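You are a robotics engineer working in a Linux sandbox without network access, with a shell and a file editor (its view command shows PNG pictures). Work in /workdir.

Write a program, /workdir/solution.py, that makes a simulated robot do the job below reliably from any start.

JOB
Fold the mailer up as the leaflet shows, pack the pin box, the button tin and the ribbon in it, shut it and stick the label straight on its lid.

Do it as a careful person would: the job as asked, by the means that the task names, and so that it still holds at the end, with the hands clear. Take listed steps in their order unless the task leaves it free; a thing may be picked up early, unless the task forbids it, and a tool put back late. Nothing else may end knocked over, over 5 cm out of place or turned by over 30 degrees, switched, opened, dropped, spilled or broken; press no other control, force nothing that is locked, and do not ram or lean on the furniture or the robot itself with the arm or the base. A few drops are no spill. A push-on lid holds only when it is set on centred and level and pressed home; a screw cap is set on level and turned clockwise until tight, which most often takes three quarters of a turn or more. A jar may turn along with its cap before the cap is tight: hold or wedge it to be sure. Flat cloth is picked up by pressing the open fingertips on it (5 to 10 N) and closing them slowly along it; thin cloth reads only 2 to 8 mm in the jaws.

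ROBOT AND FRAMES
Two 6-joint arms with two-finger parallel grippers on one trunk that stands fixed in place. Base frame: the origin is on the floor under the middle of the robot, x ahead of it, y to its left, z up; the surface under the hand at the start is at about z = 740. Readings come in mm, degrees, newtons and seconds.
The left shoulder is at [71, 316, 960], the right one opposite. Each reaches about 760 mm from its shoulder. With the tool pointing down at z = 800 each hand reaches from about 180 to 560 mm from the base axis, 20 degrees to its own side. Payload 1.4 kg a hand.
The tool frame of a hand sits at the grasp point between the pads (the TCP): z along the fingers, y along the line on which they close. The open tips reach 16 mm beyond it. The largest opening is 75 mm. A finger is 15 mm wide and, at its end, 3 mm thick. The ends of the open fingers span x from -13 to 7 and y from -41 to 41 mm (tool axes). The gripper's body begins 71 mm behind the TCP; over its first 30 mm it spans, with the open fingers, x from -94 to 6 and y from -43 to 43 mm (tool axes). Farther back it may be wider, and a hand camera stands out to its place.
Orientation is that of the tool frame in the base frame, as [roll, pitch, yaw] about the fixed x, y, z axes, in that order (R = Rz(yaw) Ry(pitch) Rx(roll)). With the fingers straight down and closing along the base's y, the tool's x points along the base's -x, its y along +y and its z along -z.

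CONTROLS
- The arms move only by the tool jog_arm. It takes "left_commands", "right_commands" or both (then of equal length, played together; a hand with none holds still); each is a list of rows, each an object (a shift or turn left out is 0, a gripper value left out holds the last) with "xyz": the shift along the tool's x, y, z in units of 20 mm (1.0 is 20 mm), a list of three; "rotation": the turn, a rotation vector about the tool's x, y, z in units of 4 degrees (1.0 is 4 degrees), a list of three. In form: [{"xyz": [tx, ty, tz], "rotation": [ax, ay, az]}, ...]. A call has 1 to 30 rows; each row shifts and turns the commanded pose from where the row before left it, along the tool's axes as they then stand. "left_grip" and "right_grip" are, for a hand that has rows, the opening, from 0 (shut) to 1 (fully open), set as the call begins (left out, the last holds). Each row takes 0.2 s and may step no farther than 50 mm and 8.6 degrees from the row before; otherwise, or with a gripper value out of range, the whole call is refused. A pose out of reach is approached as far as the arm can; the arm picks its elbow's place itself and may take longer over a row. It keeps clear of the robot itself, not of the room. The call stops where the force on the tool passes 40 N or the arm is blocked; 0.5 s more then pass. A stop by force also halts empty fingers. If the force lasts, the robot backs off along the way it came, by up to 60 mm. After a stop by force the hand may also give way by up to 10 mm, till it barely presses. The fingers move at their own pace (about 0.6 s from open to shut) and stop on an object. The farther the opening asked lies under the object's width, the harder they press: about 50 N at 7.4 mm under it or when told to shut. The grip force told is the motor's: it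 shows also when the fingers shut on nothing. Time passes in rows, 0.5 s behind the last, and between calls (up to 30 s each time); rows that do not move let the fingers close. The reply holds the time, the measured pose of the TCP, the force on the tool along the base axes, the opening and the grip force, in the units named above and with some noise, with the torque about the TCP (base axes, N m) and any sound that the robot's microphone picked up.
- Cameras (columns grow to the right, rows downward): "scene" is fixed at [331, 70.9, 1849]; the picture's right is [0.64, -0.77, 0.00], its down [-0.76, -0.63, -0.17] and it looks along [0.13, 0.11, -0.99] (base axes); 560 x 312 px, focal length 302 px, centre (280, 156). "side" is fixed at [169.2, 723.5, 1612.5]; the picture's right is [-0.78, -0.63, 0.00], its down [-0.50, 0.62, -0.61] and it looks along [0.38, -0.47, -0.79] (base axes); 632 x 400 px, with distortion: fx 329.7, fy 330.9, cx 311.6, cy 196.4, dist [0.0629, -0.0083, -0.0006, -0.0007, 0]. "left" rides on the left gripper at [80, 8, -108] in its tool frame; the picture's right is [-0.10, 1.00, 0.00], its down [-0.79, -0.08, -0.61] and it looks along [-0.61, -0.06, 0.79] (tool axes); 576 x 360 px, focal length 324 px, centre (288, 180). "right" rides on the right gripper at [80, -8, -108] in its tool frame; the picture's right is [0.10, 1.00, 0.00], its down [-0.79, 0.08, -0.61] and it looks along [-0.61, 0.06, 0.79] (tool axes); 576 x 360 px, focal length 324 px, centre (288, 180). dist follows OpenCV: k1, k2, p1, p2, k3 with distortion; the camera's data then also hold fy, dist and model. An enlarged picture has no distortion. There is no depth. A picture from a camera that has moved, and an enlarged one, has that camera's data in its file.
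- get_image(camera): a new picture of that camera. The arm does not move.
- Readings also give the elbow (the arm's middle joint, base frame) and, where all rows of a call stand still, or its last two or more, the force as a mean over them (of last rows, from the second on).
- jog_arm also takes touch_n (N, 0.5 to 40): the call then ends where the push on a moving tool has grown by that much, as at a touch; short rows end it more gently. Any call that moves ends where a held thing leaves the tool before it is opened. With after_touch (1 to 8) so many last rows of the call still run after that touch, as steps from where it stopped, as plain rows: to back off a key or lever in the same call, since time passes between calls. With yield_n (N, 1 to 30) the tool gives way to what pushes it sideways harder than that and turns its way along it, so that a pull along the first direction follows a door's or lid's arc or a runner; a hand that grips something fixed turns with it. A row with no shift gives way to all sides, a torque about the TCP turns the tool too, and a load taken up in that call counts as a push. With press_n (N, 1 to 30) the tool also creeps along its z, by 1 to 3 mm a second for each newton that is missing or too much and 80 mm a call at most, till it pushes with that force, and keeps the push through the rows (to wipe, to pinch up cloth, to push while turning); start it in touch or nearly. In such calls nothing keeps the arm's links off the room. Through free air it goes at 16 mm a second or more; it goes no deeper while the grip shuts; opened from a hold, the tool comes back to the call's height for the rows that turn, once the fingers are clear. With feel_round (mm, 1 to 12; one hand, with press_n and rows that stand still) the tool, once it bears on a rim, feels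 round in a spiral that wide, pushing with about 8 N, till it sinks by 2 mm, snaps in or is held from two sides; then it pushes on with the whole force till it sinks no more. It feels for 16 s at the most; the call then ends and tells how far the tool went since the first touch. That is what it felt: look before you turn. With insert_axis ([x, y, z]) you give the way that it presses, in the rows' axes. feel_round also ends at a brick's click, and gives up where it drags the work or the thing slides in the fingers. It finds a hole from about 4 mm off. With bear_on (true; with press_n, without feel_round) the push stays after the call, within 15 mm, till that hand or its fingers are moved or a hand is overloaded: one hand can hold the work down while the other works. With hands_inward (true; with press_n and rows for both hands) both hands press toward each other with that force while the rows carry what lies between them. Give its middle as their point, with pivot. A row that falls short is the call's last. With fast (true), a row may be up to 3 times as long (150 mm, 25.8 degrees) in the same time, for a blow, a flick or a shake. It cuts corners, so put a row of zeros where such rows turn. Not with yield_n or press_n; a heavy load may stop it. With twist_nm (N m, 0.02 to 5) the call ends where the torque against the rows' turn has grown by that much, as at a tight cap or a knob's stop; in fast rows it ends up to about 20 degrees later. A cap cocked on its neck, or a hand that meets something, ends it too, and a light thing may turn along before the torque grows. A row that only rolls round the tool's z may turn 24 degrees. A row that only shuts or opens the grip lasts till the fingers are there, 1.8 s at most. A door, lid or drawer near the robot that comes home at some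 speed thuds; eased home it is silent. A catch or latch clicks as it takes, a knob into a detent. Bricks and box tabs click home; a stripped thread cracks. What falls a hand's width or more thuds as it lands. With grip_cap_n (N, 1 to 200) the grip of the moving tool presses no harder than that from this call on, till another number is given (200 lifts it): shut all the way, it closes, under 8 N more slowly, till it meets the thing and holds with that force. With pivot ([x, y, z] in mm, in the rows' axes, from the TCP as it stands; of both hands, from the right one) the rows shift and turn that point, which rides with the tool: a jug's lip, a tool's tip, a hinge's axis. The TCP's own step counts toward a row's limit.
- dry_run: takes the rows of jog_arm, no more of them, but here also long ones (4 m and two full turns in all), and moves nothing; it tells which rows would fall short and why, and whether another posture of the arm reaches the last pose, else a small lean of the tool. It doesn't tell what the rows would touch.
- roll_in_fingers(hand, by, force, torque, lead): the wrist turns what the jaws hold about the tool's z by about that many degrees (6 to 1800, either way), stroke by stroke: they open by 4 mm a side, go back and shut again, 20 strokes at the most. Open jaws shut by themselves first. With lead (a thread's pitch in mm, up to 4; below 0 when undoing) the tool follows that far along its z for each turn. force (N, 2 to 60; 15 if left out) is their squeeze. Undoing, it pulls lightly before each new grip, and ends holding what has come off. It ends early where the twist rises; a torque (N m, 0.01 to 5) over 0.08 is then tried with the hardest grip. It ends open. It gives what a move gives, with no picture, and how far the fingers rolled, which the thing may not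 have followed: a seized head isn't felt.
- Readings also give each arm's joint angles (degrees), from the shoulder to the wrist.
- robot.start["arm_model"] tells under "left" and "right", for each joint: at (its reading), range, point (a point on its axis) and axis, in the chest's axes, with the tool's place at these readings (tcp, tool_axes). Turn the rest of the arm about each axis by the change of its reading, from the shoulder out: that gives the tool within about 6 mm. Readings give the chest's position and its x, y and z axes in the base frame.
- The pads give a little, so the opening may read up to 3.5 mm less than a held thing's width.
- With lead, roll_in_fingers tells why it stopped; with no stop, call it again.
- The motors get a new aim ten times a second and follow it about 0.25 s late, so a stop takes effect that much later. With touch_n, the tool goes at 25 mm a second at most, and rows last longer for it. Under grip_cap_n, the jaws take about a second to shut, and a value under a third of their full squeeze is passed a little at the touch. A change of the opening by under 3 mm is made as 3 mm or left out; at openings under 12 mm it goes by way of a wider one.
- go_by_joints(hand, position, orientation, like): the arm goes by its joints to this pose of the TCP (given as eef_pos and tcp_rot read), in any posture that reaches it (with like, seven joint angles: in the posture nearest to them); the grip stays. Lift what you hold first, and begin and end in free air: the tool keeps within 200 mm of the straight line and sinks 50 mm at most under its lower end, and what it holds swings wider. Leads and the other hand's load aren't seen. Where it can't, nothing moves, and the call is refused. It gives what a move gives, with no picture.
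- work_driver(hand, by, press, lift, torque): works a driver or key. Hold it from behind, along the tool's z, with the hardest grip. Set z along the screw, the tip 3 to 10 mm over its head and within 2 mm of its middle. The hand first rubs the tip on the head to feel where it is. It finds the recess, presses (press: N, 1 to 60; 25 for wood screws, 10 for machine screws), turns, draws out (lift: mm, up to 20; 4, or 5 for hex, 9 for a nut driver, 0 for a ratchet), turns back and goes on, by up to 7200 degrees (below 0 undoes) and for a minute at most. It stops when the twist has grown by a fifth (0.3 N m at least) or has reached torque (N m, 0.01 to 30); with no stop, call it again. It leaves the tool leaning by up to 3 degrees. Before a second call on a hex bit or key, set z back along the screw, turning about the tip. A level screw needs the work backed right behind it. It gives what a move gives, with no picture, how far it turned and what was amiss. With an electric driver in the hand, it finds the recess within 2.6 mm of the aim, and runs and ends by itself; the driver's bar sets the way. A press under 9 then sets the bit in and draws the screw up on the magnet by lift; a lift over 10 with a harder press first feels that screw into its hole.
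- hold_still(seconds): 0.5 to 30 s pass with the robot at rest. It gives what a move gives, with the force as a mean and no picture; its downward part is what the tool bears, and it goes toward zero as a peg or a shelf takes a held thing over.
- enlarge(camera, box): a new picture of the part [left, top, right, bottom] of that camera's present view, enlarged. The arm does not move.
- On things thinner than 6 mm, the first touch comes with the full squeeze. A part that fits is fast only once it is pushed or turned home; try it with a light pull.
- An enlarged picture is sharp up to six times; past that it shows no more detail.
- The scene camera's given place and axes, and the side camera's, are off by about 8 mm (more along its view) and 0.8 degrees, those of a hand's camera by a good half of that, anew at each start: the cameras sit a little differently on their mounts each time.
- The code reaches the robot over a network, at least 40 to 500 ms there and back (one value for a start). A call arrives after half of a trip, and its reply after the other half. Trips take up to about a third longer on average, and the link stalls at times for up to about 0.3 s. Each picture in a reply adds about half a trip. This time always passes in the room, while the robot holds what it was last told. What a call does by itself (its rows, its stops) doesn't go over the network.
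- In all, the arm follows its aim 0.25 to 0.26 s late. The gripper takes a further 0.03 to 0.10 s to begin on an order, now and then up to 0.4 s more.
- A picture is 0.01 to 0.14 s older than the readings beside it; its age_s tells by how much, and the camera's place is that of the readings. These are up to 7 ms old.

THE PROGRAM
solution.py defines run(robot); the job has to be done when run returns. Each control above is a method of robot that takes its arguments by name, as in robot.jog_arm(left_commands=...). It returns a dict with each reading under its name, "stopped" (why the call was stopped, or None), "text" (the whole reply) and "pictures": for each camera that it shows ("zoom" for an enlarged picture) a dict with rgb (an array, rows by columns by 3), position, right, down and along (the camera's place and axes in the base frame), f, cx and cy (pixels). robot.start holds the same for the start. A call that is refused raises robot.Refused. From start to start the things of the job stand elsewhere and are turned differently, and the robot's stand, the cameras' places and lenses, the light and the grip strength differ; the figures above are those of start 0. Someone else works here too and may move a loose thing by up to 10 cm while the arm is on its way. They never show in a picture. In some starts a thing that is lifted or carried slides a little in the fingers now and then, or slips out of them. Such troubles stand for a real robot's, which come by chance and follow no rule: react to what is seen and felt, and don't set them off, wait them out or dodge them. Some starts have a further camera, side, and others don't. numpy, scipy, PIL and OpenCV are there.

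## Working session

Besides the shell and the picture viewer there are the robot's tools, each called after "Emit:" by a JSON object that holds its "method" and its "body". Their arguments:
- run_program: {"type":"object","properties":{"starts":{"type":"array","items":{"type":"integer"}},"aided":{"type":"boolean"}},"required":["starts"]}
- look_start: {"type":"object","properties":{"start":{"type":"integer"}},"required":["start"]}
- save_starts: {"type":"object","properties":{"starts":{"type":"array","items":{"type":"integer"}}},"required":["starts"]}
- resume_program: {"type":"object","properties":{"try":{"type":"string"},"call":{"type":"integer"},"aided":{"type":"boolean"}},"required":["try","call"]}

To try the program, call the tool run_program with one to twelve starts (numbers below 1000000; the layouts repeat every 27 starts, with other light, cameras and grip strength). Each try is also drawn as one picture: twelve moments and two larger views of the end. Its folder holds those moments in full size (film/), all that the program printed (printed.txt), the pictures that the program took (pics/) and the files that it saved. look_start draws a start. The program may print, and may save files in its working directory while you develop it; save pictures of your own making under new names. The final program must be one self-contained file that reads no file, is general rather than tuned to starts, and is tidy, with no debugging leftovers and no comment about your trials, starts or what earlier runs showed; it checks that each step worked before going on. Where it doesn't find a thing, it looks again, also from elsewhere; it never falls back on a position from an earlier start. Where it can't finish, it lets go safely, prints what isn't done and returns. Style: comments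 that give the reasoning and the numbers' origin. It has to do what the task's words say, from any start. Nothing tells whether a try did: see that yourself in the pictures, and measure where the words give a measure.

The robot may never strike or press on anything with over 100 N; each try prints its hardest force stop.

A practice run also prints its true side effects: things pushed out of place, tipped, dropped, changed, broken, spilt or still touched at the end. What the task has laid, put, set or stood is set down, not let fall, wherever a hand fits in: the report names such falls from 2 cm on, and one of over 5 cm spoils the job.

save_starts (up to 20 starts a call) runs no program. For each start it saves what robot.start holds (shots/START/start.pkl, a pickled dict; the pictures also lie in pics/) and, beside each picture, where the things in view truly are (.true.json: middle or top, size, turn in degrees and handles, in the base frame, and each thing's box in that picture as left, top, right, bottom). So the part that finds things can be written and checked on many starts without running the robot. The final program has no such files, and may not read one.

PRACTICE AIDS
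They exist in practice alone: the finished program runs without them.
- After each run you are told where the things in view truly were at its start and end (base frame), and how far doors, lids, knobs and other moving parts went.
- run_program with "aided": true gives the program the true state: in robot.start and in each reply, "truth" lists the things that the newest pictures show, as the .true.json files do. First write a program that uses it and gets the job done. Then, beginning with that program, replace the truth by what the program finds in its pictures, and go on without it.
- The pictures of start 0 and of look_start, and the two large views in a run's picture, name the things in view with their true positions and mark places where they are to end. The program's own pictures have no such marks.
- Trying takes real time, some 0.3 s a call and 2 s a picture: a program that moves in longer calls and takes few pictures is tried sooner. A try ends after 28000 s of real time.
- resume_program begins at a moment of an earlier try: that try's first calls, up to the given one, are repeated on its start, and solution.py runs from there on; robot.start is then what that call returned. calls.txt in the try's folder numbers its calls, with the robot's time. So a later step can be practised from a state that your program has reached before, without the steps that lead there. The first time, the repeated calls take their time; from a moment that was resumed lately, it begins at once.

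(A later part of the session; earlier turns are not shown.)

```bash
cd /workdir; ./lg 081 k00
```

```text
k00 call 76
== lift the right back ear #0 call 76
 * 1.5 left 1 {deg: 60, tilt: 8} 
 <80> 0.53 at [350 27] -119 err -0.1 0.0 -0.0 
 [91] tipped tip [84 73.4 7.7] w 41.6 f [-0.9 -0.1 -19.3]: rbe=60 | M -5.8 -0.3 0.1 
 <96> 0.60 at [353 32] -119 err -0.3 0.2 -0.1 | rbe=31
== fold up the back wall #0 call 96
 here 37.4 free 26.8 best 22.8 after 0
 * move [425 40] -105 x1.0 left 1 {u: -124, toward: 0, tilt: 0} 
 <100> 0.57 at [353 32] -119 err -0.2 0.2 -0.0 
 <111> 0.57 at [393 48] -117 err -0.0 0.2 0.0 | rbe=31
 <114> 0.63 at [392 48] -117 err 0.2 0.2 -0.0 | rbe=31
 * move [425 40] -105 x1.0 left 1 {u: 124, toward: 180, tilt: 0} 
 <118> 0.57 at [392 48] -117 err 0.1 0.1 0.0 
 <133> 0.55 at [411 46] -107 err -0.0 0.1 -0.0 | rbe=31
 * 22.9 right 1 (24, 1, ([[6, 83], [31, 31]])) table:4 card:4
 <137> 0.58 at [411 46] -107 err -0.0 0.3 -0.1 
 [142] held tip [104.8 37.6 41.4] w 2.2 f [-2.9 2.6 -8.4]: B=81 rbe=32 | M -6.5 -7.2 1.8 
 <149> 0.51 at [408 55] -105 err 0.2 0.1 -0.0 | B=41 rbe=29
== fold up the back wall #1 call 149
 * 33.8 right 1 (32, 1, ([[41, 92], [53, 39]])) card:-5
 <153> 0.51 at [408 55] -105 err 0.3 -0.1 -0.0 
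 [163] held tip [106 34.3 36.9] w 2.2 f [-1 1.4 -5.8]: B=86 rbe=48 | M 8.3 -13.9 7.1 tilt 1 
 <170> 0.52 at [395 52] -100 err 0.1 0.1 -0.0 | B=46 rbe=31
== fold up the back wall #2 call 170
 * 4.7 left -1 (56, -1, ([[57, 160], [23, -53]])) reach:10 things:8
 <174> 0.55 at [395 52] -100 err -0.0 -0.1 0.1 
 [184] held tip [93.9 19.2 33.5] w 2.2 f [0.1 1.8 -14.4]: B=148 lbe=-44 LO=2 | M 4.8 -34.3 -12.3 tilt 1 
 <191> 0.64 at [406 44] -97 err 0.1 -0.3 0.1 | B=85 rbe=-4 lbe=-17
k01 call 192
== lift the right inner wall #0 call 192
 * 5.8 left 1 {deg: 50, tilt: 16} card:6 aimtrunk:5
 <196> 0.51 at [406 44] -97 err 0.1 -0.2 0.1 
 [207] tipped tip [159.4 -33.9 6.9] w 54.8 f [-1 -0.1 -20.8]: B=85 rbe=-4 RI=50 | M -4.4 0.9 -0.2 
 <213> 0.63 at [407 49] -97 err 0.1 -0.3 -0.1 | B=85 rbe=-4 lbe=-17 RI=21
k02 call 214
== lift the left inner wall #0 call 214
 * 5.0 left -1 {deg: 50, tilt: 16} things:7 card:7
 <217> 0.66 at [407 48] -97 err 0.3 -0.1 -0.1 
 [227] tipped tip [158.5 -28 7.3] w 54.8 f [-0.4 -0.3 -19.8]: B=85 lbe=-17 LI=51 | M 0.2 -0.1 -0.1 
 <233> 0.63 at [404 38] -96 err -0.1 0.0 0.1 | B=81 rbe=-4 lbe=-18 RI=21 LI=22
k03 call 234
== lift the right front ear #0 call 234
 * 0.0 left 1 {deg: 60, tilt: 0} 
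 <238> 0.48 at [404 38] -96 err -0.2 0.2 0.0 
 [252] tipped tip [80.1 -79.7 5.1] w 37.3 f [-0.5 -0.1 -19 ]: B=80 rfe=30 rbe=-4 RI=23 | M -7.7 2.4 -1.3 
 <258> 0.61 at [407 46] -97 err -0.1 -0.0 -0.0 | B=80 rfe=31 rbe=-4 lbe=-18 RI=21 LI=22
== fold up the front wall #0 call 258
 * 35.5 right 1 (8, -1, ([[5, 31], [43, 50]])) trunk:7 card:8 aimtrunk:7
 <262> 0.60 at [407 46] -97 err -0.1 -0.1 0.0 
 [271] held tip [99.6 -64.8 36.1] w 2.2 f [1.2 -0.9 -3.2]: F=24 B=80 rfe=50 rbe=-4 RI=23 | M -5.2 10.5 -1.5 
 <278> 0.61 at [419 48] -100 err 0.1 0.0 0.0 | F=10 B=80 rfe=33(30) rbe=-4 lbe=-18 RI=21 LI=22
== fold up the front wall #1 call 278
 * 13.3 right 1 (32, 1, ([[22, 134], [45, -31]])) trunk:8 table:7 things:1 card:4 aimtrunk:3
 <282> 0.59 at [419 48] -100 err 0.0 0.3 -0.1 
 [293] held tip [103.9 -17.9 37.2] w 2.2 f [0.4 -1.4 -7.9]: F=128 B=79 rfe=-20 rbe=-4 RI=22 | M 0.6 38.8 -12.8 
 <300> 0.53 at [351 76] -71 err 0.1 0.5 0.0 | F=74 B=79 rfe=4 rbe=-4 lbe=-17 RI=22 LI=22
 <304> 0.58 at [351 76] -71 err 0.1 -0.4 -0.1 | F=75 B=79 rfe=4 rbe=-4 lbe=-17 RI=21 LI=22
k04 call 305
== fold up the back wall #0 call 305
 * 0.0 right 1 (56, -1, ([[79, 160], [-4, -53]])) 
 <309> 0.52 at [351 76] -71 err -0.1 0.4 0.0 
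 [317] held tip [99.4 22.3 33.3] w 2.2 f [0.3 -0.1 -11 ]: F=75 B=149 rfe=2 rbe=-48 RO=2 RI=22 | M 0.2 -22.1 7.3 tilt 1 
 <324> 0.57 at [334 66] -59 err 0.2 -0.8 -0.0 | F=75 B=88 rfe=4 rbe=-11 lbe=-22 RI=21 LI=21
 <327> 0.58 at [334 66] -59 err 0.2 -0.8 -0.0 | F=75 B=88 rfe=4 rbe=-11 lbe=-22 RI=21 LI=21
k05 call 328
== fold in the right front ear #0 call 328
 here 19.3 free 8.2 best 8.2 after 2
 * move [425 40] -60 x1.0 right 1 {u: 55, tilt: 34} 
 <332> 0.53 at [334 66] -59 err 0.1 -0.9 -0.0 
 <346> 0.53 at [421 42] -59 err 0.0 -0.4 0.1 | F=75 B=86 rfe=3 rbe=-11 lbe=-23 RI=22 LI=21
 * 7.7 right 1 {toward: -21, tilt: 50} card:2
 * 7.7 left -1 {u: 45, tilt: 42} 
 <350> 0.57 at [420 41] -59 err 0.1 -0.5 0.2 
 [369] [66.7 -19.2 11.9] [-2.3 -1.2 -1.4] tip [58.1 -24.4 5.5] w 0.0 f [0.3 -1.2 0.7]: F=88 B=85 rfe=156 rbe=-12 lbe=-23 RI=22 | M -1.8 2.2 -0.2 
 <379> 0.54 at [421 45] -58 err -0.1 -0.4 0.0 | F=74 B=86 rfe=92 rbe=-11 lbe=-23 RI=22 LI=22
k06 call 380
== fold in the right back ear #0 call 380
 * 10.3 right 1 {toward: -36, tilt: 50} card:-1
 * 10.3 left -1 {u: 55, slant: 25} 
 <384> 0.53 at [421 45] -59 err -0.1 -0.0 -0.0 
 TROUBLE the right arm cannot reach its work
 <411> 0.54 at [421 44] -57 err 0.2 -0.7 0.0 | F=74 B=90 rfe=92 rbe=-11 lbe=-23 RI=22 LI=22
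== fold in the right back ear #1 call 411
 * 15.6 right 1 {toward: -36, tilt: 56} card:-4
 * 15.6 left -1 {u: 55, slant: 25} 
 <415> 0.54 at [421 44] -57 err 0.3 -0.5 -0.0 
 [434] [64.6 21.8 11.7] [-2.3 1.2 -1.4] tip [109.5 40.8 17.4] w 0.0 f [-10.4 2.8 -3.6]: LID=7 rfe=92 rbe=-17 lbe=-23 RO=2 RI=34 | M -29.4 -26.3 -2.1 tilt 2 
 <444> 0.53 at [400 45] -57 err 0.2 -0.4 -0.0 | F=74 B=86 rfe=93 rbe=-11 lbe=-22 RI=21 LI=22
== fold in the right back ear #2 call 444
 * 12.1 right 1 {toward: -36, tilt: 50} card:-2
 * 12.1 left -1 {u: 55, slant: 25} 
 <448> 0.54 at [400 45] -57 err 0.1 -0.1 -0.0 
 [464] [64.7 21.6 11.7] [-2.3 1.2 -1.4] tip [59.2 19.5 5.4] w 0.0 f [-0 -0.2 2 ]: F=74 B=88 LID=4 rfe=95 rbe=132 | M -4.8 2.5 0.1 
 <474> 0.51 at [399 49] -56 err 0.1 -0.4 -0.0 | F=73 B=87 rfe=93 rbe=80 lbe=-22 RI=21 LI=22
k07 call 475
== fold in the left front ear #0 call 475
 here inf free 8.0 best 8.0 after 0
 * move [425 40] -90 x1.0 left -1 {u: 55, tilt: 34} 
 <479> 0.52 at [400 49] -55 err 0.2 -0.3 0.0 
 <492> 0.50 at [428 44] -89 err 0.1 -0.2 0.1 | F=73 B=85 rfe=93 rbe=79 lbe=-23 RI=22 LI=22
 * 7.8 left -1 {toward: -21, tilt: 50} card:2
 * 7.8 right 1 {u: 45, tilt: 42} 
 <496> 0.55 at [427 44] -89 err 0.3 -0.3 0.1 
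 [511] [66.7 -19.2 11.9] [-2.3 -1.2 -1.4] tip [67 -29 6.8] w 0.0 f [-0.9 -1 1.1]: F=90 B=85 rfe=92 lfe=148 rbe=77 lbe=-23 LI=21 | M -0.4 -2.1 0.2 
 <521> 0.51 at [428 45] -89 err -0.1 -0.3 -0.1 | F=74 B=85 rfe=93 lfe=90(87) rbe=79 lbe=-23 RI=22 LI=22
k08 call 522
== fold in the left back ear #0 call 522
 here inf free 12.0 best 12.0 after 0
 * move [425 0] -90 x1.0 left -1 {u: 55, tilt: 34} 
 <526> 0.54 at [428 45] -89 err -0.1 -0.3 -0.1 
 <542> 0.51 at [431 8] -88 err 0.1 -0.3 0.1 | F=73 B=83 rfe=93 lfe=90(87) rbe=78 lbe=-24 RI=22 LI=22
 here inf free 12.0 best 14.6 after 2
 * move [395 0] -90 x1.0 left -1 {u: 55, tilt: 34} 
 <546> 0.50 at [431 8] -88 err 0.0 -0.4 0.1 
 <563> 0.51 at [405 6] -88 err -0.0 -0.3 0.1 | F=72 B=81 rfe=93 lfe=90(87) rbe=78 lbe=-24 RI=22 LI=21
 TROUBLE the hands have no room for it
 <566> 0.51 at [406 6] -88 err 0.1 -0.2 0.4 | F=72 B=81 rfe=93 lfe=90 rbe=78 lbe=-24 RI=22 LI=21
== fold in the left back ear #1 call 566
 here inf free inf best 26.7 after 2
 * move [395 0] -90 x1.0 left -1 {u: 55, tilt: 34} 
 <570> 0.53 at [405 6] -88 err -0.0 0.0 0.2 
 <586> 0.52 at [402 5] -89 err -0.1 -0.3 0.1 | F=72 B=81 rfe=93 lfe=90 rbe=78 lbe=-24 RI=22 LI=21
 here inf free inf best 10.3 after 6
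 * move [425 0] -105 x1.0 left -1 {u: 55, tilt: 34} 
 <590> 0.54 at [402 5] -89 err -0.1 -0.3 0.1 
 <606> 0.52 at [423 4] -104 err -0.2 -0.1 -0.1 | F=71 B=79 rfe=93 lfe=90(87) rbe=78 lbe=-24 RI=22 LI=21
 * 12.7 left -1 {toward: -36, tilt: 50} card:-2
 * 12.7 right 1 {u: 55, slant: 35} 
 <610> 0.57 at [423 4] -104 err -0.1 -0.2 -0.0 
 [629] [64.7 21.7 11.8] [-2.3 1.2 -1.4] tip [66.6 13.5 4.9] w 0.0 f [-2 1.3 1.3]: F=72 B=87 LID=5 lfe=95 lbe=118 LI=21 | M 2.6 2.6 -0.3 
 <639> 0.51 at [428 2] -105 err 0.1 0.1 -0.1 | F=70 B=79 rfe=93 lfe=90(87) rbe=78 lbe=72(69) RI=22 LI=22
== fold in the left back ear #2 call 639
 * 12.5 left -1 {toward: -36, tilt: 50} card:-2
 * 12.5 right 1 {u: 55, slant: 35} 
 <643> 0.56 at [428 2] -105 err 0.2 0.0 -0.1 
 [662] [64.7 21.6 11.8] [-2 1.1 -1.2] tip [66.2 16.1 7.1] w 0.0 f [-1.8 0.8 0.4]: F=71 B=89 lfe=87 lbe=130 | M -0.4 -1.0 -0.1 
 <672> 0.50 at [430 5] -105 err -0.1 0.1 -0.0 | F=69 B=80 rfe=92 lfe=88(84) rbe=78 lbe=80(77) RI=22 LI=21
k09 call 673
== raise the left side #0 call 673
 * 6.0 left -1 {toward: -15, tilt: 49, roll: -90} things:3 card:3
 * 6.0 right 1 {u: 45, tilt: 42} 
 <677> 0.56 at [430 5] -105 err -0.2 0.4 -0.1 
 [694] [98.3 0.3 43.9] tip [93.6 -2 56.4] w 0.0 f [-1.9 -0.4 0.1]: F=90 rfe=92 lfe=89 rbe=77 lbe=89 LO=90 LI=24 | M 3.0 0.1 -1.3 
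 <704> 0.53 at [430 1] -106 err 0.3 -0.0 -0.0 | F=69 B=79 rfe=93 lfe=89 rbe=78 lbe=80(89) LO=49 RI=22 LI=24
k10 call 705
== raise the right side #0 call 705
 here 15.7 free 5.6 best 9.3 after 4
 * move [425 0] -120 x1.0 right 1 {u: 55, tilt: 34} 
 <709> 0.61 at [430 1] -106 err 0.4 0.1 -0.1 
 <722> 0.63 at [428 1] -120 err 0.2 0.2 -0.0 | F=68 B=79 rfe=93 lfe=89 rbe=78 lbe=79 LO=49 RI=23 LI=24
 * 9.4 right 1 {toward: 0, tilt: 49, roll: -30} trunk:7 card:1
 * 9.4 left -1 {u: 55, tilt: 34} card:9
 <726> 0.71 at [428 1] -120 err 0.1 0.2 0.1 
 [745] [99.2 0.5 44.1] tip [84.1 2.9 61.6] w 0.0 f [-3.3 0.7 -3.1]: F=91 rfe=92 lfe=87 rbe=86 RO=78 LO=48 RI=29 | M -28.3 -1.5 4.2 
 <755> 0.59 at [436 26] -118 err 0.5 0.1 -0.1 | F=67 B=78 rfe=93 lfe=89 rbe=78 lbe=79 RO=42 LO=49 RI=23(28) LI=24
k11 call 756
== roll the right inner wall over #0 call 756
 here 26.6 free 5.2 best 8.7 after 3
 * move [395 40] -105 x1.0 right 1 {u: 55, tilt: 34} 
 <760> 0.60 at [436 26] -118 err 0.4 -0.2 -0.0 
 <771> 0.63 at [406 38] -106 err 0.6 0.0 -0.0 | F=66 B=78 rfe=93 lfe=89 rbe=78 lbe=79 RO=41 LO=48 RI=23(28) LI=24
 * 9.2 right 1 {pitch: 30, v: 7} reach:5 things:2 card:3 touched:4
 * 9.2 left -1 {u: 55, tilt: 42} card:4 arm:6
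 <775> 0.75 at [406 38] -106 err 0.5 0.0 -0.0 
 [808] 15 tip [93.9 17.8 13.8] w 18.9 f [2.2 1.5 -10.3]: F=90 rfe=90 lfe=87 rbe=90 lbe=77 RO=90 LO=48 RT=62 RI=118 | M 1.6 3.6 1.3 
 [824] 18 tip [93.1 17.1 15 ] w 18.6 f [1.8 2.2 -14.6]: F=90 rfe=90 lfe=87 rbe=90 lbe=77 RO=90 LO=48 RT=62 RI=118 | M 1.3 4.1 1.1 
 [840] 20 tip [91.1 19.4 13.8] w 18.6 f [2.1 1.2 -15.6]: F=89 rfe=90 lfe=87 rbe=90 lbe=77 RO=90 LO=48 RT=68 RI=112 | M -0.4 5.5 1.2 
 <854> 0.60 at [405 42] -106 err 0.7 0.1 -0.0 | F=66 B=80 rfe=93(89) lfe=89 rbe=78 lbe=79 RO=53 LO=48 RT=39 RI=69(72) LI=24
== roll the right inner wall over #1 call 854
 * 8.8 right 1 {pitch: 30, v: 7} reach:6 things:3 card:3 touched:4
 * 8.8 left -1 {u: 55, tilt: 42} card:4 arm:6
 <858> 0.72 at [405 43] -106 err 0.4 0.0 0.0 
 [884] 15 tip [89.3 24.3 15.8] w 17.8 f [2.4 0 -11.9]: F=89 rfe=90 lfe=87 rbe=90 lbe=81 RO=90 LO=44 RT=73 RI=107 | M -2.6 3.0 0.3 
 (895) heard: click
 [896] 18 tip [83.7 24.6 15.6] w 15.1 f [1.8 0.7 -17.4]: F=89 rfe=89 lfe=87 rbe=89 lbe=83 RO=90 LO=44 RT=81 RI=99 | M -6.7 4.7 -0.2 heard: click
 <907> 0.61 at [406 49] -106 err 1.3 -0.3 -0.1 | F=90 B=88 rfe=90 lfe=88 rbe=90 lbe=80(83) RO=91 LO=45 RT=80 RI=100(97) LI=24
k12 call 908
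== roll the left inner wall over #0 call 908
 * 4.7 left -1 {pitch: 42, v: 15} card:3 touched:4
 * 4.7 right 1 {u: 45, tilt: 42} card:7
 <912> 0.60 at [406 48] -106 err 1.5 -0.4 -0.0 
 (938) heard: click
 [939] 15 tip [88.8 23.9 12.5] w 17.3 f [4 -2.4 -8.6]: F=89 rfe=89 lfe=90 lbe=90 RO=90 LO=90 RT=82 LT=80 RI=97 LI=100 | M 1.7 3.5 -1.4 heard: click
 <953> 0.62 at [411 45] -107 err 1.0 -0.3 -0.0 | F=90 B=89 rfe=90 lfe=90 rbe=90 lbe=90 RO=91 LO=90 RT=80 LT=80(78) RI=100(97) LI=100
k13 call 954
== pack the pin box #0 call 954
 * 3.5 left 1 {u: 54, v: -3, tilt: 33, roll: 0} card:3
 * 2.3 left 1 {turned: 0, tilt: 32} reach:8
 (962) pin box left 0.22 at [511 302 748] by [-12.5 3.2 -3.9] err [8.3 37.3] -3.2
 TROUBLE the pin box was moved
 <969> 0.63 at [411 45] -107 err 1.1 -0.3 0.0 | F=90 B=89 rfe=90 lfe=90 rbe=90 lbe=90 RO=90 LO=91 RT=80 LT=80(78) RI=100 LI=100
 (970) pin box scene 0.05 at [495 290 748] by [-25.9 16.9 88.6] err [-7.3 26.2] 89.3
 (972) pin box scene 0.78 at [501 264 740] by [0 1.2 -1 ] err [-1.7 -0.3] 1.5
 (973) button tin scene 0.54 at [591 292 748] by [0.1 0 0 ] err [-0.4 -0.9] -0.0
 (974) ribbon scene 0.82 at [441 333 748] by [0.5 0 0 ] err [-0.1 0.2] 0.0
== pack the pin box #0 call 974
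 * 3.4 left 1 {u: 54, v: -3, tilt: 33, roll: 0} card:3
 * 0.0 left 1 {turned: 0, tilt: 37} 
 (982) pin box left 0.46 at [502 257 740] by [-6.2 -2.4 -4.9] err [-0.2 -6.8] -3.4
 <992> 0.62 at [411 45] -107 err 0.7 -0.4 -0.1 
 [1002] down [52.9 -1.6 12.3] tip [52.9 -4 12.8] w 35.4 f [1 1.5 -3.6]: F=90 B=89 rfe=89 rbe=89 RO=90 RT=82 RI=97 LI=102 | M 0.6 3.6 -0.2 heard: click
 <1008> 0.54 at [411 45] -107 err 0.8 -0.3 -0.1 | F=90 B=89 rfe=90 lfe=90 rbe=90 lbe=90 RO=90 LO=91 RT=80 LT=80(78) RI=100(97) LI=100
 (1009) pin box scene 0.71 at [380 3 743] by [14.5 -3.2 -3.9] err [-1.3 -0.2] -2.1
 (1010) button tin scene 0.54 at [591 293 748] by [0 0.7 0 ] err [-0.4 -1.2] -0.0
 (1011) ribbon scene 0.82 at [440 334 748] by [-0.5 0.7 0 ] err [-0.6 -0.1] 0.0
k14 call 1012
== pack the button tin #0 call 1012
 * 3.3 left 1 {u: -51, v: 7, tilt: 37, roll: 0} card:2
 * 0.0 left 1 {turned: 105, tilt: 37} 
 (1020) button tin left 0.69 at [597 286 748] by [5.5 -7 0 ] err [5.1 -8.2] -0.0
 <1032> 0.58 at [411 45] -108 err 0.7 -0.5 -0.2 
 [1046] down [-49.9 8.7 13.4] tip [-51.4 5 12.7] w 44.0 f [-0.1 1.4 -2.2]: F=90 B=89 lfe=89 lbe=89 LO=90 LT=78 RI=97 LI=102 | M -0.8 0.5 0.2 heard: click
 <1052> 0.52 at [412 44] -108 err 0.8 -0.4 0.1 | F=90 B=89 rfe=90 lfe=90 rbe=90 lbe=90 RO=91 LO=91 RT=80(82) LT=80(78) RI=100(97) LI=100
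 (1053) pin box scene 0.72 at [380 3 743] by [0 0 1] err [-0.9 -0.7] -1.1
 (1054) button tin scene 0.55 at [423 93 743] by [-3.7 10 0 ] err [-1.9 -1.5] -0.0
 (1055) ribbon scene 0.82 at [440 334 748] by [0 0 0] err [-0.6 -0.1] 0.0
k15 call 1056
== pack the ribbon #0 call 1056
 * 13.5 left 1 {u: 4, v: 7, tilt: 33, roll: 0} things:-4 card:-0
 * 0.0 left 1 {turned: 90, tilt: 37} 
 (1061) ribbon left 0.81 at [440 327 748] by [0 -7 0] err [-0.6 -7.1] 0.0
 <1073> 0.55 at [412 44] -108 err 0.7 -0.5 0.1 
 [1084] down [3.9 8.3 8.7] tip [2.6 5.7 10.5] w 47.0 f [0.6 2.4 -4.8]: F=90 B=89 rfe=89 lfe=89 rbe=89 RO=90 LO=90 RT=82 RI=97 LI=102 | M -1.0 0.5 -0.0 heard: click
 <1090> 0.48 at [411 43] -108 err 0.9 -0.6 0.0 | F=90 B=89 rfe=90 lfe=90 rbe=90 lbe=90 RO=91 LO=92 RT=79(82) LT=80(78) RI=99 LI=100
 (1091) pin box scene 0.70 at [379 -1 743] by [-0.5 3 -2.7] err [-1.1 -0.4] -2.8
 (1092) button tin scene 0.55 at [423 94 743] by [2.5 0.7 0 ] err [-1.5 -0.8] -0.0
 (1093) ribbon scene 0.84 at [409 41 743] by [0 7.6 0 ] err [-0.5 -1.1] 0.0
k16 call 1094
== fold the right lid wing #0 call 1094
 here inf free 0.0 best 0.0 after 0
 * move [425 40] -90 x1.0 right 1 {u: 55, tilt: 26} 
 <1098> 0.41 at [411 43] -108 err 0.9 -0.7 0.1 
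 <1111> 0.43 at [420 41] -91 err 0.7 -0.6 0.1 | F=91 B=89 rfe=90 lfe=90 rbe=90 lbe=90 RO=90 LO=91 RT=80(82) LT=80(77) RI=99 LI=100
 * 0.0 right 1 {first: 0, last: -25, tilt: 60, roll: 0} 
 * 0.0 left -1 {u: 55, slant: 25} 
 <1115> 0.49 at [420 40] -91 err 0.8 -0.6 -0.0 
 [1133] est 150 tip [51.1 24.4 110.3] w 0.0 f [-1.7 2.1 -0.6]: rfe=89 rbe=89 RO=90 RT=82 LT=77 RI=97 rw=150 | M -0.6 0.2 -0.1 heard: click
 [1135] est 155 tip [49.1 26.7 112.3] w 0.0 f [0.1 0.7 1.3]: rfe=89 rbe=89 RO=90 RT=82 LT=77 RI=97 rw=155 | M -0.6 0.2 -0.1 heard: click
 [1137] est 157 tip [48.9 28.7 114.1] w 0.0 f [-0.2 0.9 0.7]: rfe=89 rbe=89 RO=90 RT=82 LT=77 RI=97 rw=157 | M -0.6 0.2 -0.1 heard: click
 <1148> 0.44 at [421 41] -91 err 0.5 -1.0 -0.1 | F=91 B=90 rfe=90 lfe=90 rbe=90 lbe=90 RO=90 LO=91 RT=80(82) LT=80(77) RI=99 LI=100 rw=94
k17 call 1149
== fold the left lid wing #0 call 1149
 * 1.0 left -1 {first: 0, last: -25, tilt: 60, roll: 0} 
 * 1.0 right 1 {u: 55, slant: 35} 
 <1153> 0.36 at [421 41] -91 err 0.6 -1.0 -0.0 
 [1171] est 145 tip [53.6 22.2 107.8] w 0.0 f [-2.3 2.3 -0.8]: lfe=89 lbe=89 LO=90 RT=82 LT=77 LI=102 rw=94 lw=147 | M -0.4 -0.3 0.2 heard: click
 [1173] est 146 tip [52.9 22.3 108.2] w 0.0 f [-2.2 2.5 -0.5]: lfe=89 lbe=89 LO=90 RT=82 LT=77 LI=102 rw=94 lw=148 | M -0.4 0.3 0.6 heard: click
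 [1175] est 152 tip [52.5 26.1 110.6] w 0.0 f [-2.1 2.4 -0.5]: lfe=89 lbe=89 LO=90 RT=82 LT=77 LI=102 rw=94 lw=154 | M -0.4 0.3 0.6 heard: click
 [1177] est 156 tip [51.9 29.1 113 ] w 0.0 f [-2.1 2.4 -0.6]: lfe=89 lbe=89 LO=90 RT=82 LT=77 LI=102 rw=94 lw=158 | M -0.4 0.4 0.3 heard: click
 <1188> 0.44 at [421 41] -91 err 0.8 -1.0 -0.0 | F=91 B=90 rfe=90 lfe=90 rbe=90 lbe=90 RO=90 LO=90 RT=80(82) LT=80 RI=99 LI=100 rw=94 lw=96
k18 call 1189
== fold the tuck flap #0 call 1189
 * 5.2 right 1 {u: 25, slant: 32, most: 116} reach:6
 * 5.2 left -1 {v: -20, toward: 0, tilt: 45} 
 <1193> 0.45 at [421 41] -91 err 0.7 -1.1 -0.2 
 [1207] [25 79.1 145 ] tip [25.7 79.6 149.2] w 2.2 f [-0.5 2.8 -4.3]: F=90 LID=-21 T=111 lfe=89 lbe=89 LO=90 LT=77 LI=102 rw=94 lw=94 | M -0.8 1.0 0.2 heard: click
 <1217> 0.50 at [421 40] -91 err 1.1 -0.9 -0.1 | F=91 B=91 LID=-7 T=65 rfe=90 lfe=90 rbe=90 lbe=90 RO=90 LO=90 RT=80 LT=80 RI=99 LI=100 rw=94 lw=96
k19 call 1218
== shut the lid #0 call 1218
 * 1.0 left -1 {u: 0, pitch: 38} 
 * 1.0 right 1 {v: -20, toward: 0, tilt: 45} 
 <1222> 0.40 at [421 40] -91 err 1.2 -0.9 -0.1 
 [1241] 1 [0 -16.7 146 ] [-0.4 -0.6 -2.2] tip [-0.1 -16.2 147.7] w 44.3 f [-0.3 -0.9 -2.4]: F=90 LID=16 T=92 rfe=90 rbe=90 RO=90 RT=82 RI=97 rw=94 lw=94 | M -1.1 0.8 0.1 heard: click
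 [1245] 2 [0 -31.8 129.5] [-1.4 -0.7 -4.7] tip [-1 -31.9 131.4] w 44.3 f [-1 -0.9 -4.3]: LID=29 T=92 rfe=90 rbe=90 RO=90 RT=82 LT=77 RI=97 rw=94 lw=94 | M -1.1 0.8 0.1 heard: click
 [1252] 5 [0 -43.2 110.3] [1.4 1.6 -0.6] tip [4.4 -45.6 108.9] w 42.9 f [0.8 1.5 -0.1]: F=90 LID=45 T=89 rfe=90 rbe=90 RO=90 RT=82 RI=97 rw=94 lw=94 | M -1.2 0.9 0.0 heard: click
 [1257] 3 [0 -39.8 104.6] [0.6 1.8 -2.1] tip [3.9 -37.6 106.2] w 38.9 f [-0.3 1.5 -2.4]: F=90 LID=44 T=104 rfe=90 rbe=90 RO=90 RT=82 RI=97 rw=94 lw=94 | M -1.2 0.9 0.0 heard: click
 [1259] 0 [0 -35.7 99.8] [0.6 2.4 -2 ] tip [4.8 -37 97.8] w 35.1 f [-1.4 3.8 -3.4]: F=90 LID=49 T=110 rfe=90 rbe=90 RO=90 RT=82 RI=97 rw=94 lw=94 | M -1.2 0.9 0.0 heard: click
 [1266] 5 [0 -30.9 96.1] [4 -3.1 2.7] tip [3.8 -28.7 97.3] w 31.3 f [2.4 -2.5 1.2]: F=90 LID=46 T=123 rfe=90 rbe=90 RO=90 RT=82 RI=97 rw=94 lw=94 | M -1.3 1.2 -0.3 heard: click
 [1271] 3 [0 -34.8 84.7] [0.3 1 -2 ] tip [3.6 -33.4 86.3] w 31.3 f [-2.9 4.5 -6.2]: F=90 LID=53 T=123 rfe=90 rbe=90 RO=90 RT=82 RI=97 rw=94 lw=94 | M -1.3 1.2 -0.3 heard: click
 [1273] 0 [0 -37.1 72.8] [0.3 1.2 -1.8] tip [3.5 -36.2 74.4] w 31.6 f [-0.9 2.7 -3 ]: F=90 LID=61 T=123 rfe=90 rbe=90 RO=90 RT=82 RI=97 rw=94 lw=94 | M -1.3 1.2 -0.3 heard: click
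 [1275] [0 -19.1 92.6] [0 -1 -2.8] tip [3 -15.6 92.3] w 40.5 f [-0.1 -1.8 -2.2]: F=90 LID=69 T=105 rfe=90 rbe=90 RO=90 RT=82 RI=97 rw=94 lw=94 | M -1.3 1.2 -0.3 heard: click
 [1277] [0 -22.6 80.3] [0 -0.7 -3.9] tip [1.7 -22 76.8] w 40.5 f [0.9 -1.7 -1.7]: F=90 LID=82 T=97 rfe=90 rbe=90 RO=90 RT=82 RI=97 rw=94 lw=94 | M -1.3 1.2 -0.3 heard: click
 [1279] [0 -24 67.7] [0 -0 -5] tip [1.8 -21.5 76.3] w 40.2 f [-2.9 1.3 -8.6]: F=90 LID=82 T=97 rfe=90 rbe=90 RO=90 RT=82 RI=97 rw=94 lw=94 | M -1.3 1.2 -0.3 heard: click
 [1281] [0 -24 67.7] [0 -0 -14] tip [2.1 -23.1 75.3] w 40.5 f [-2.2 0.9 -16.9]: F=90 LID=82 T=96 rfe=90 rbe=90 RO=90 RT=82 RI=97 rw=94 lw=94 | M -1.3 1.2 -0.3 heard: click
 [1283] [0 -24 67.7] [0 0 0] tip [2.6 -22.1 76.3] w 40.2 f [-3 1.4 -4.2]: F=90 LID=82 T=96 rfe=90 rbe=90 RO=90 RT=82 RI=97 rw=94 lw=94 | M -1.3 1.2 -0.3 heard: click
 [1285] [0 -24 112.7] [0 0 0] tip [5 -23.2 111.1] w 40.5 f [-0.8 -0 -0.6]: F=90 LID=82 T=97 rfe=90 rbe=90 RO=90 RT=82 LT=77 RI=97 rw=94 | M -1.3 1.2 -0.3 heard: click
 <1293> 0.41 at [421 42] -91 err 0.6 -0.7 -0.0 | F=96(90) B=93 LID=87(82) T=89(97) rfe=90 lfe=90 rbe=90 lbe=90 RO=90 LO=91 RT=80 LT=80 RI=99 LI=100 rw=94 lw=96
k20 call 1294
== lay the label on the lid #0 call 1294
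 (1295) label scene 0.86 at [416 -319 815] by [0 0 -0.7] err [0.1 -0.3] -0.9
 * 0.0 right 1 {dip: 30, camera: 1} 
 * 2.0 right 1 {dip: 35, camera: 1} 
 * 2.0 left -1 {toward: 20, tilt: 46, roll: -40} 
 (1301) label right 0.89 at [415 -320 815] by [0.5 0 1 ] err [-0.1 -0.7] 0.1
 <1312> 0.39 at [421 42] -91 err 0.5 -0.9 -0.0 
 (1318) label scene 0.80 at [429 42 869] by [1.3 0.7 0 ] err [0.4 -1.7] 0.1
 [1324] down tip [-1.6 -26.3 80.9] w 0.3 f [-0.4 1.3 -2.8]: F=90 B=91 LID=82 T=97 rfe=90 lfe=89 RT=82 LT=77 rw=94 lw=94 | M -1.1 -1.1 -0.5 heard: click
 <1343> 0.36 at [419 42] -92 err 0.6 -0.7 0.0 | F=96(90) B=93 LID=87(82) T=89(97) rfe=90 lfe=90 rbe=90 lbe=90 RO=90 LO=90 RT=80 LT=80 RI=99 LI=100 rw=94 lw=96
 (1344) label scene 0.89 at [417 38 802] by [3.8 -1.3 -0.7] err [-2.7 -2.8] 0.2
k21 call 1345
== stick the label down straight #0 call 1345
 * 3.7 left -1 {toward: -90, tilt: 10, roll: 0} card:1
 <1349> 0.37 at [419 45] -92 err -2.4 -0.6 0.2 
 <1363> 0.34 at [401 43] -90 err 0.6 -1.2 -0.0 | F=98(90) B=95(91) LID=87(82) T=89(97) rfe=90 lfe=90 rbe=90 lbe=90 RO=90 LO=91 RT=80 LT=80(77) RI=99 LI=100 rw=94 lw=96
 (1364) label scene 0.88 at [399 39 802] by [3.8 -1.3 -0.7] err [-2.4 -2.4] 0.1
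k22 call 1365
Done: the mailer is folded, packed, shut and labelled.
```

```bash
cd /workdir && ls && wc -l src/*.py exp.py && cat exp.py && cat b.sh && nproc && free -g
```

```text
__pycache__
b.sh
dry.py
ed.py
emodel.py
ex.py
exp.py
geo.py
lay.pkl
lg
lib.py
m1.png
m2.png
maps.pkl
maps.py
mont.py
old
outl.py
pics
pnp.py
rect.png
rect.py
rect2.py
runs
shots
show_true.py
solution.py
src
start0
stats.py
stiff.py
t.py
t1.py
t2.py
t3.py
t4.py
t5.py
t6.py
t7.py
t8.py
t9.py
t_cal.py
t_fit.py
t_flex.py
t_hand.py
t_lay.py
tips.py
track.py
v.py
   219 src/arm.py
   169 src/base.py
    65 src/box.py
   107 src/cal.py
   110 src/dev.py
    88 src/find.py
   134 src/fit.py
   345 src/fold.py
   140 src/label.py
   146 src/lid.py
    38 src/main.py
   151 src/move.py
   129 src/pack.py
    94 src/plan.py
   219 src/see.py
    67 src/shape.py
   391 src/work.py
     1 exp.py
  2613 total
STOP = None
cd /workdir; cat src/base.py src/arm.py src/shape.py src/see.py src/box.py src/fit.py src/find.py src/plan.py src/work.py src/cal.py src/move.py src/fold.py src/pack.py src/lid.py src/label.py src/main.py > /tmp/all.py; if [ "$1" = final ]; then grep -v "#dev$" /tmp/all.py > solution.py; else cat /tmp/all.py src/dev.py exp.py > solution.py; fi; python3 -m py_compile solution.py
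2
               total        used        free      shared  buff/cache   available
Mem:               3           0           3           0           0           3
Swap:              0           0           0
```

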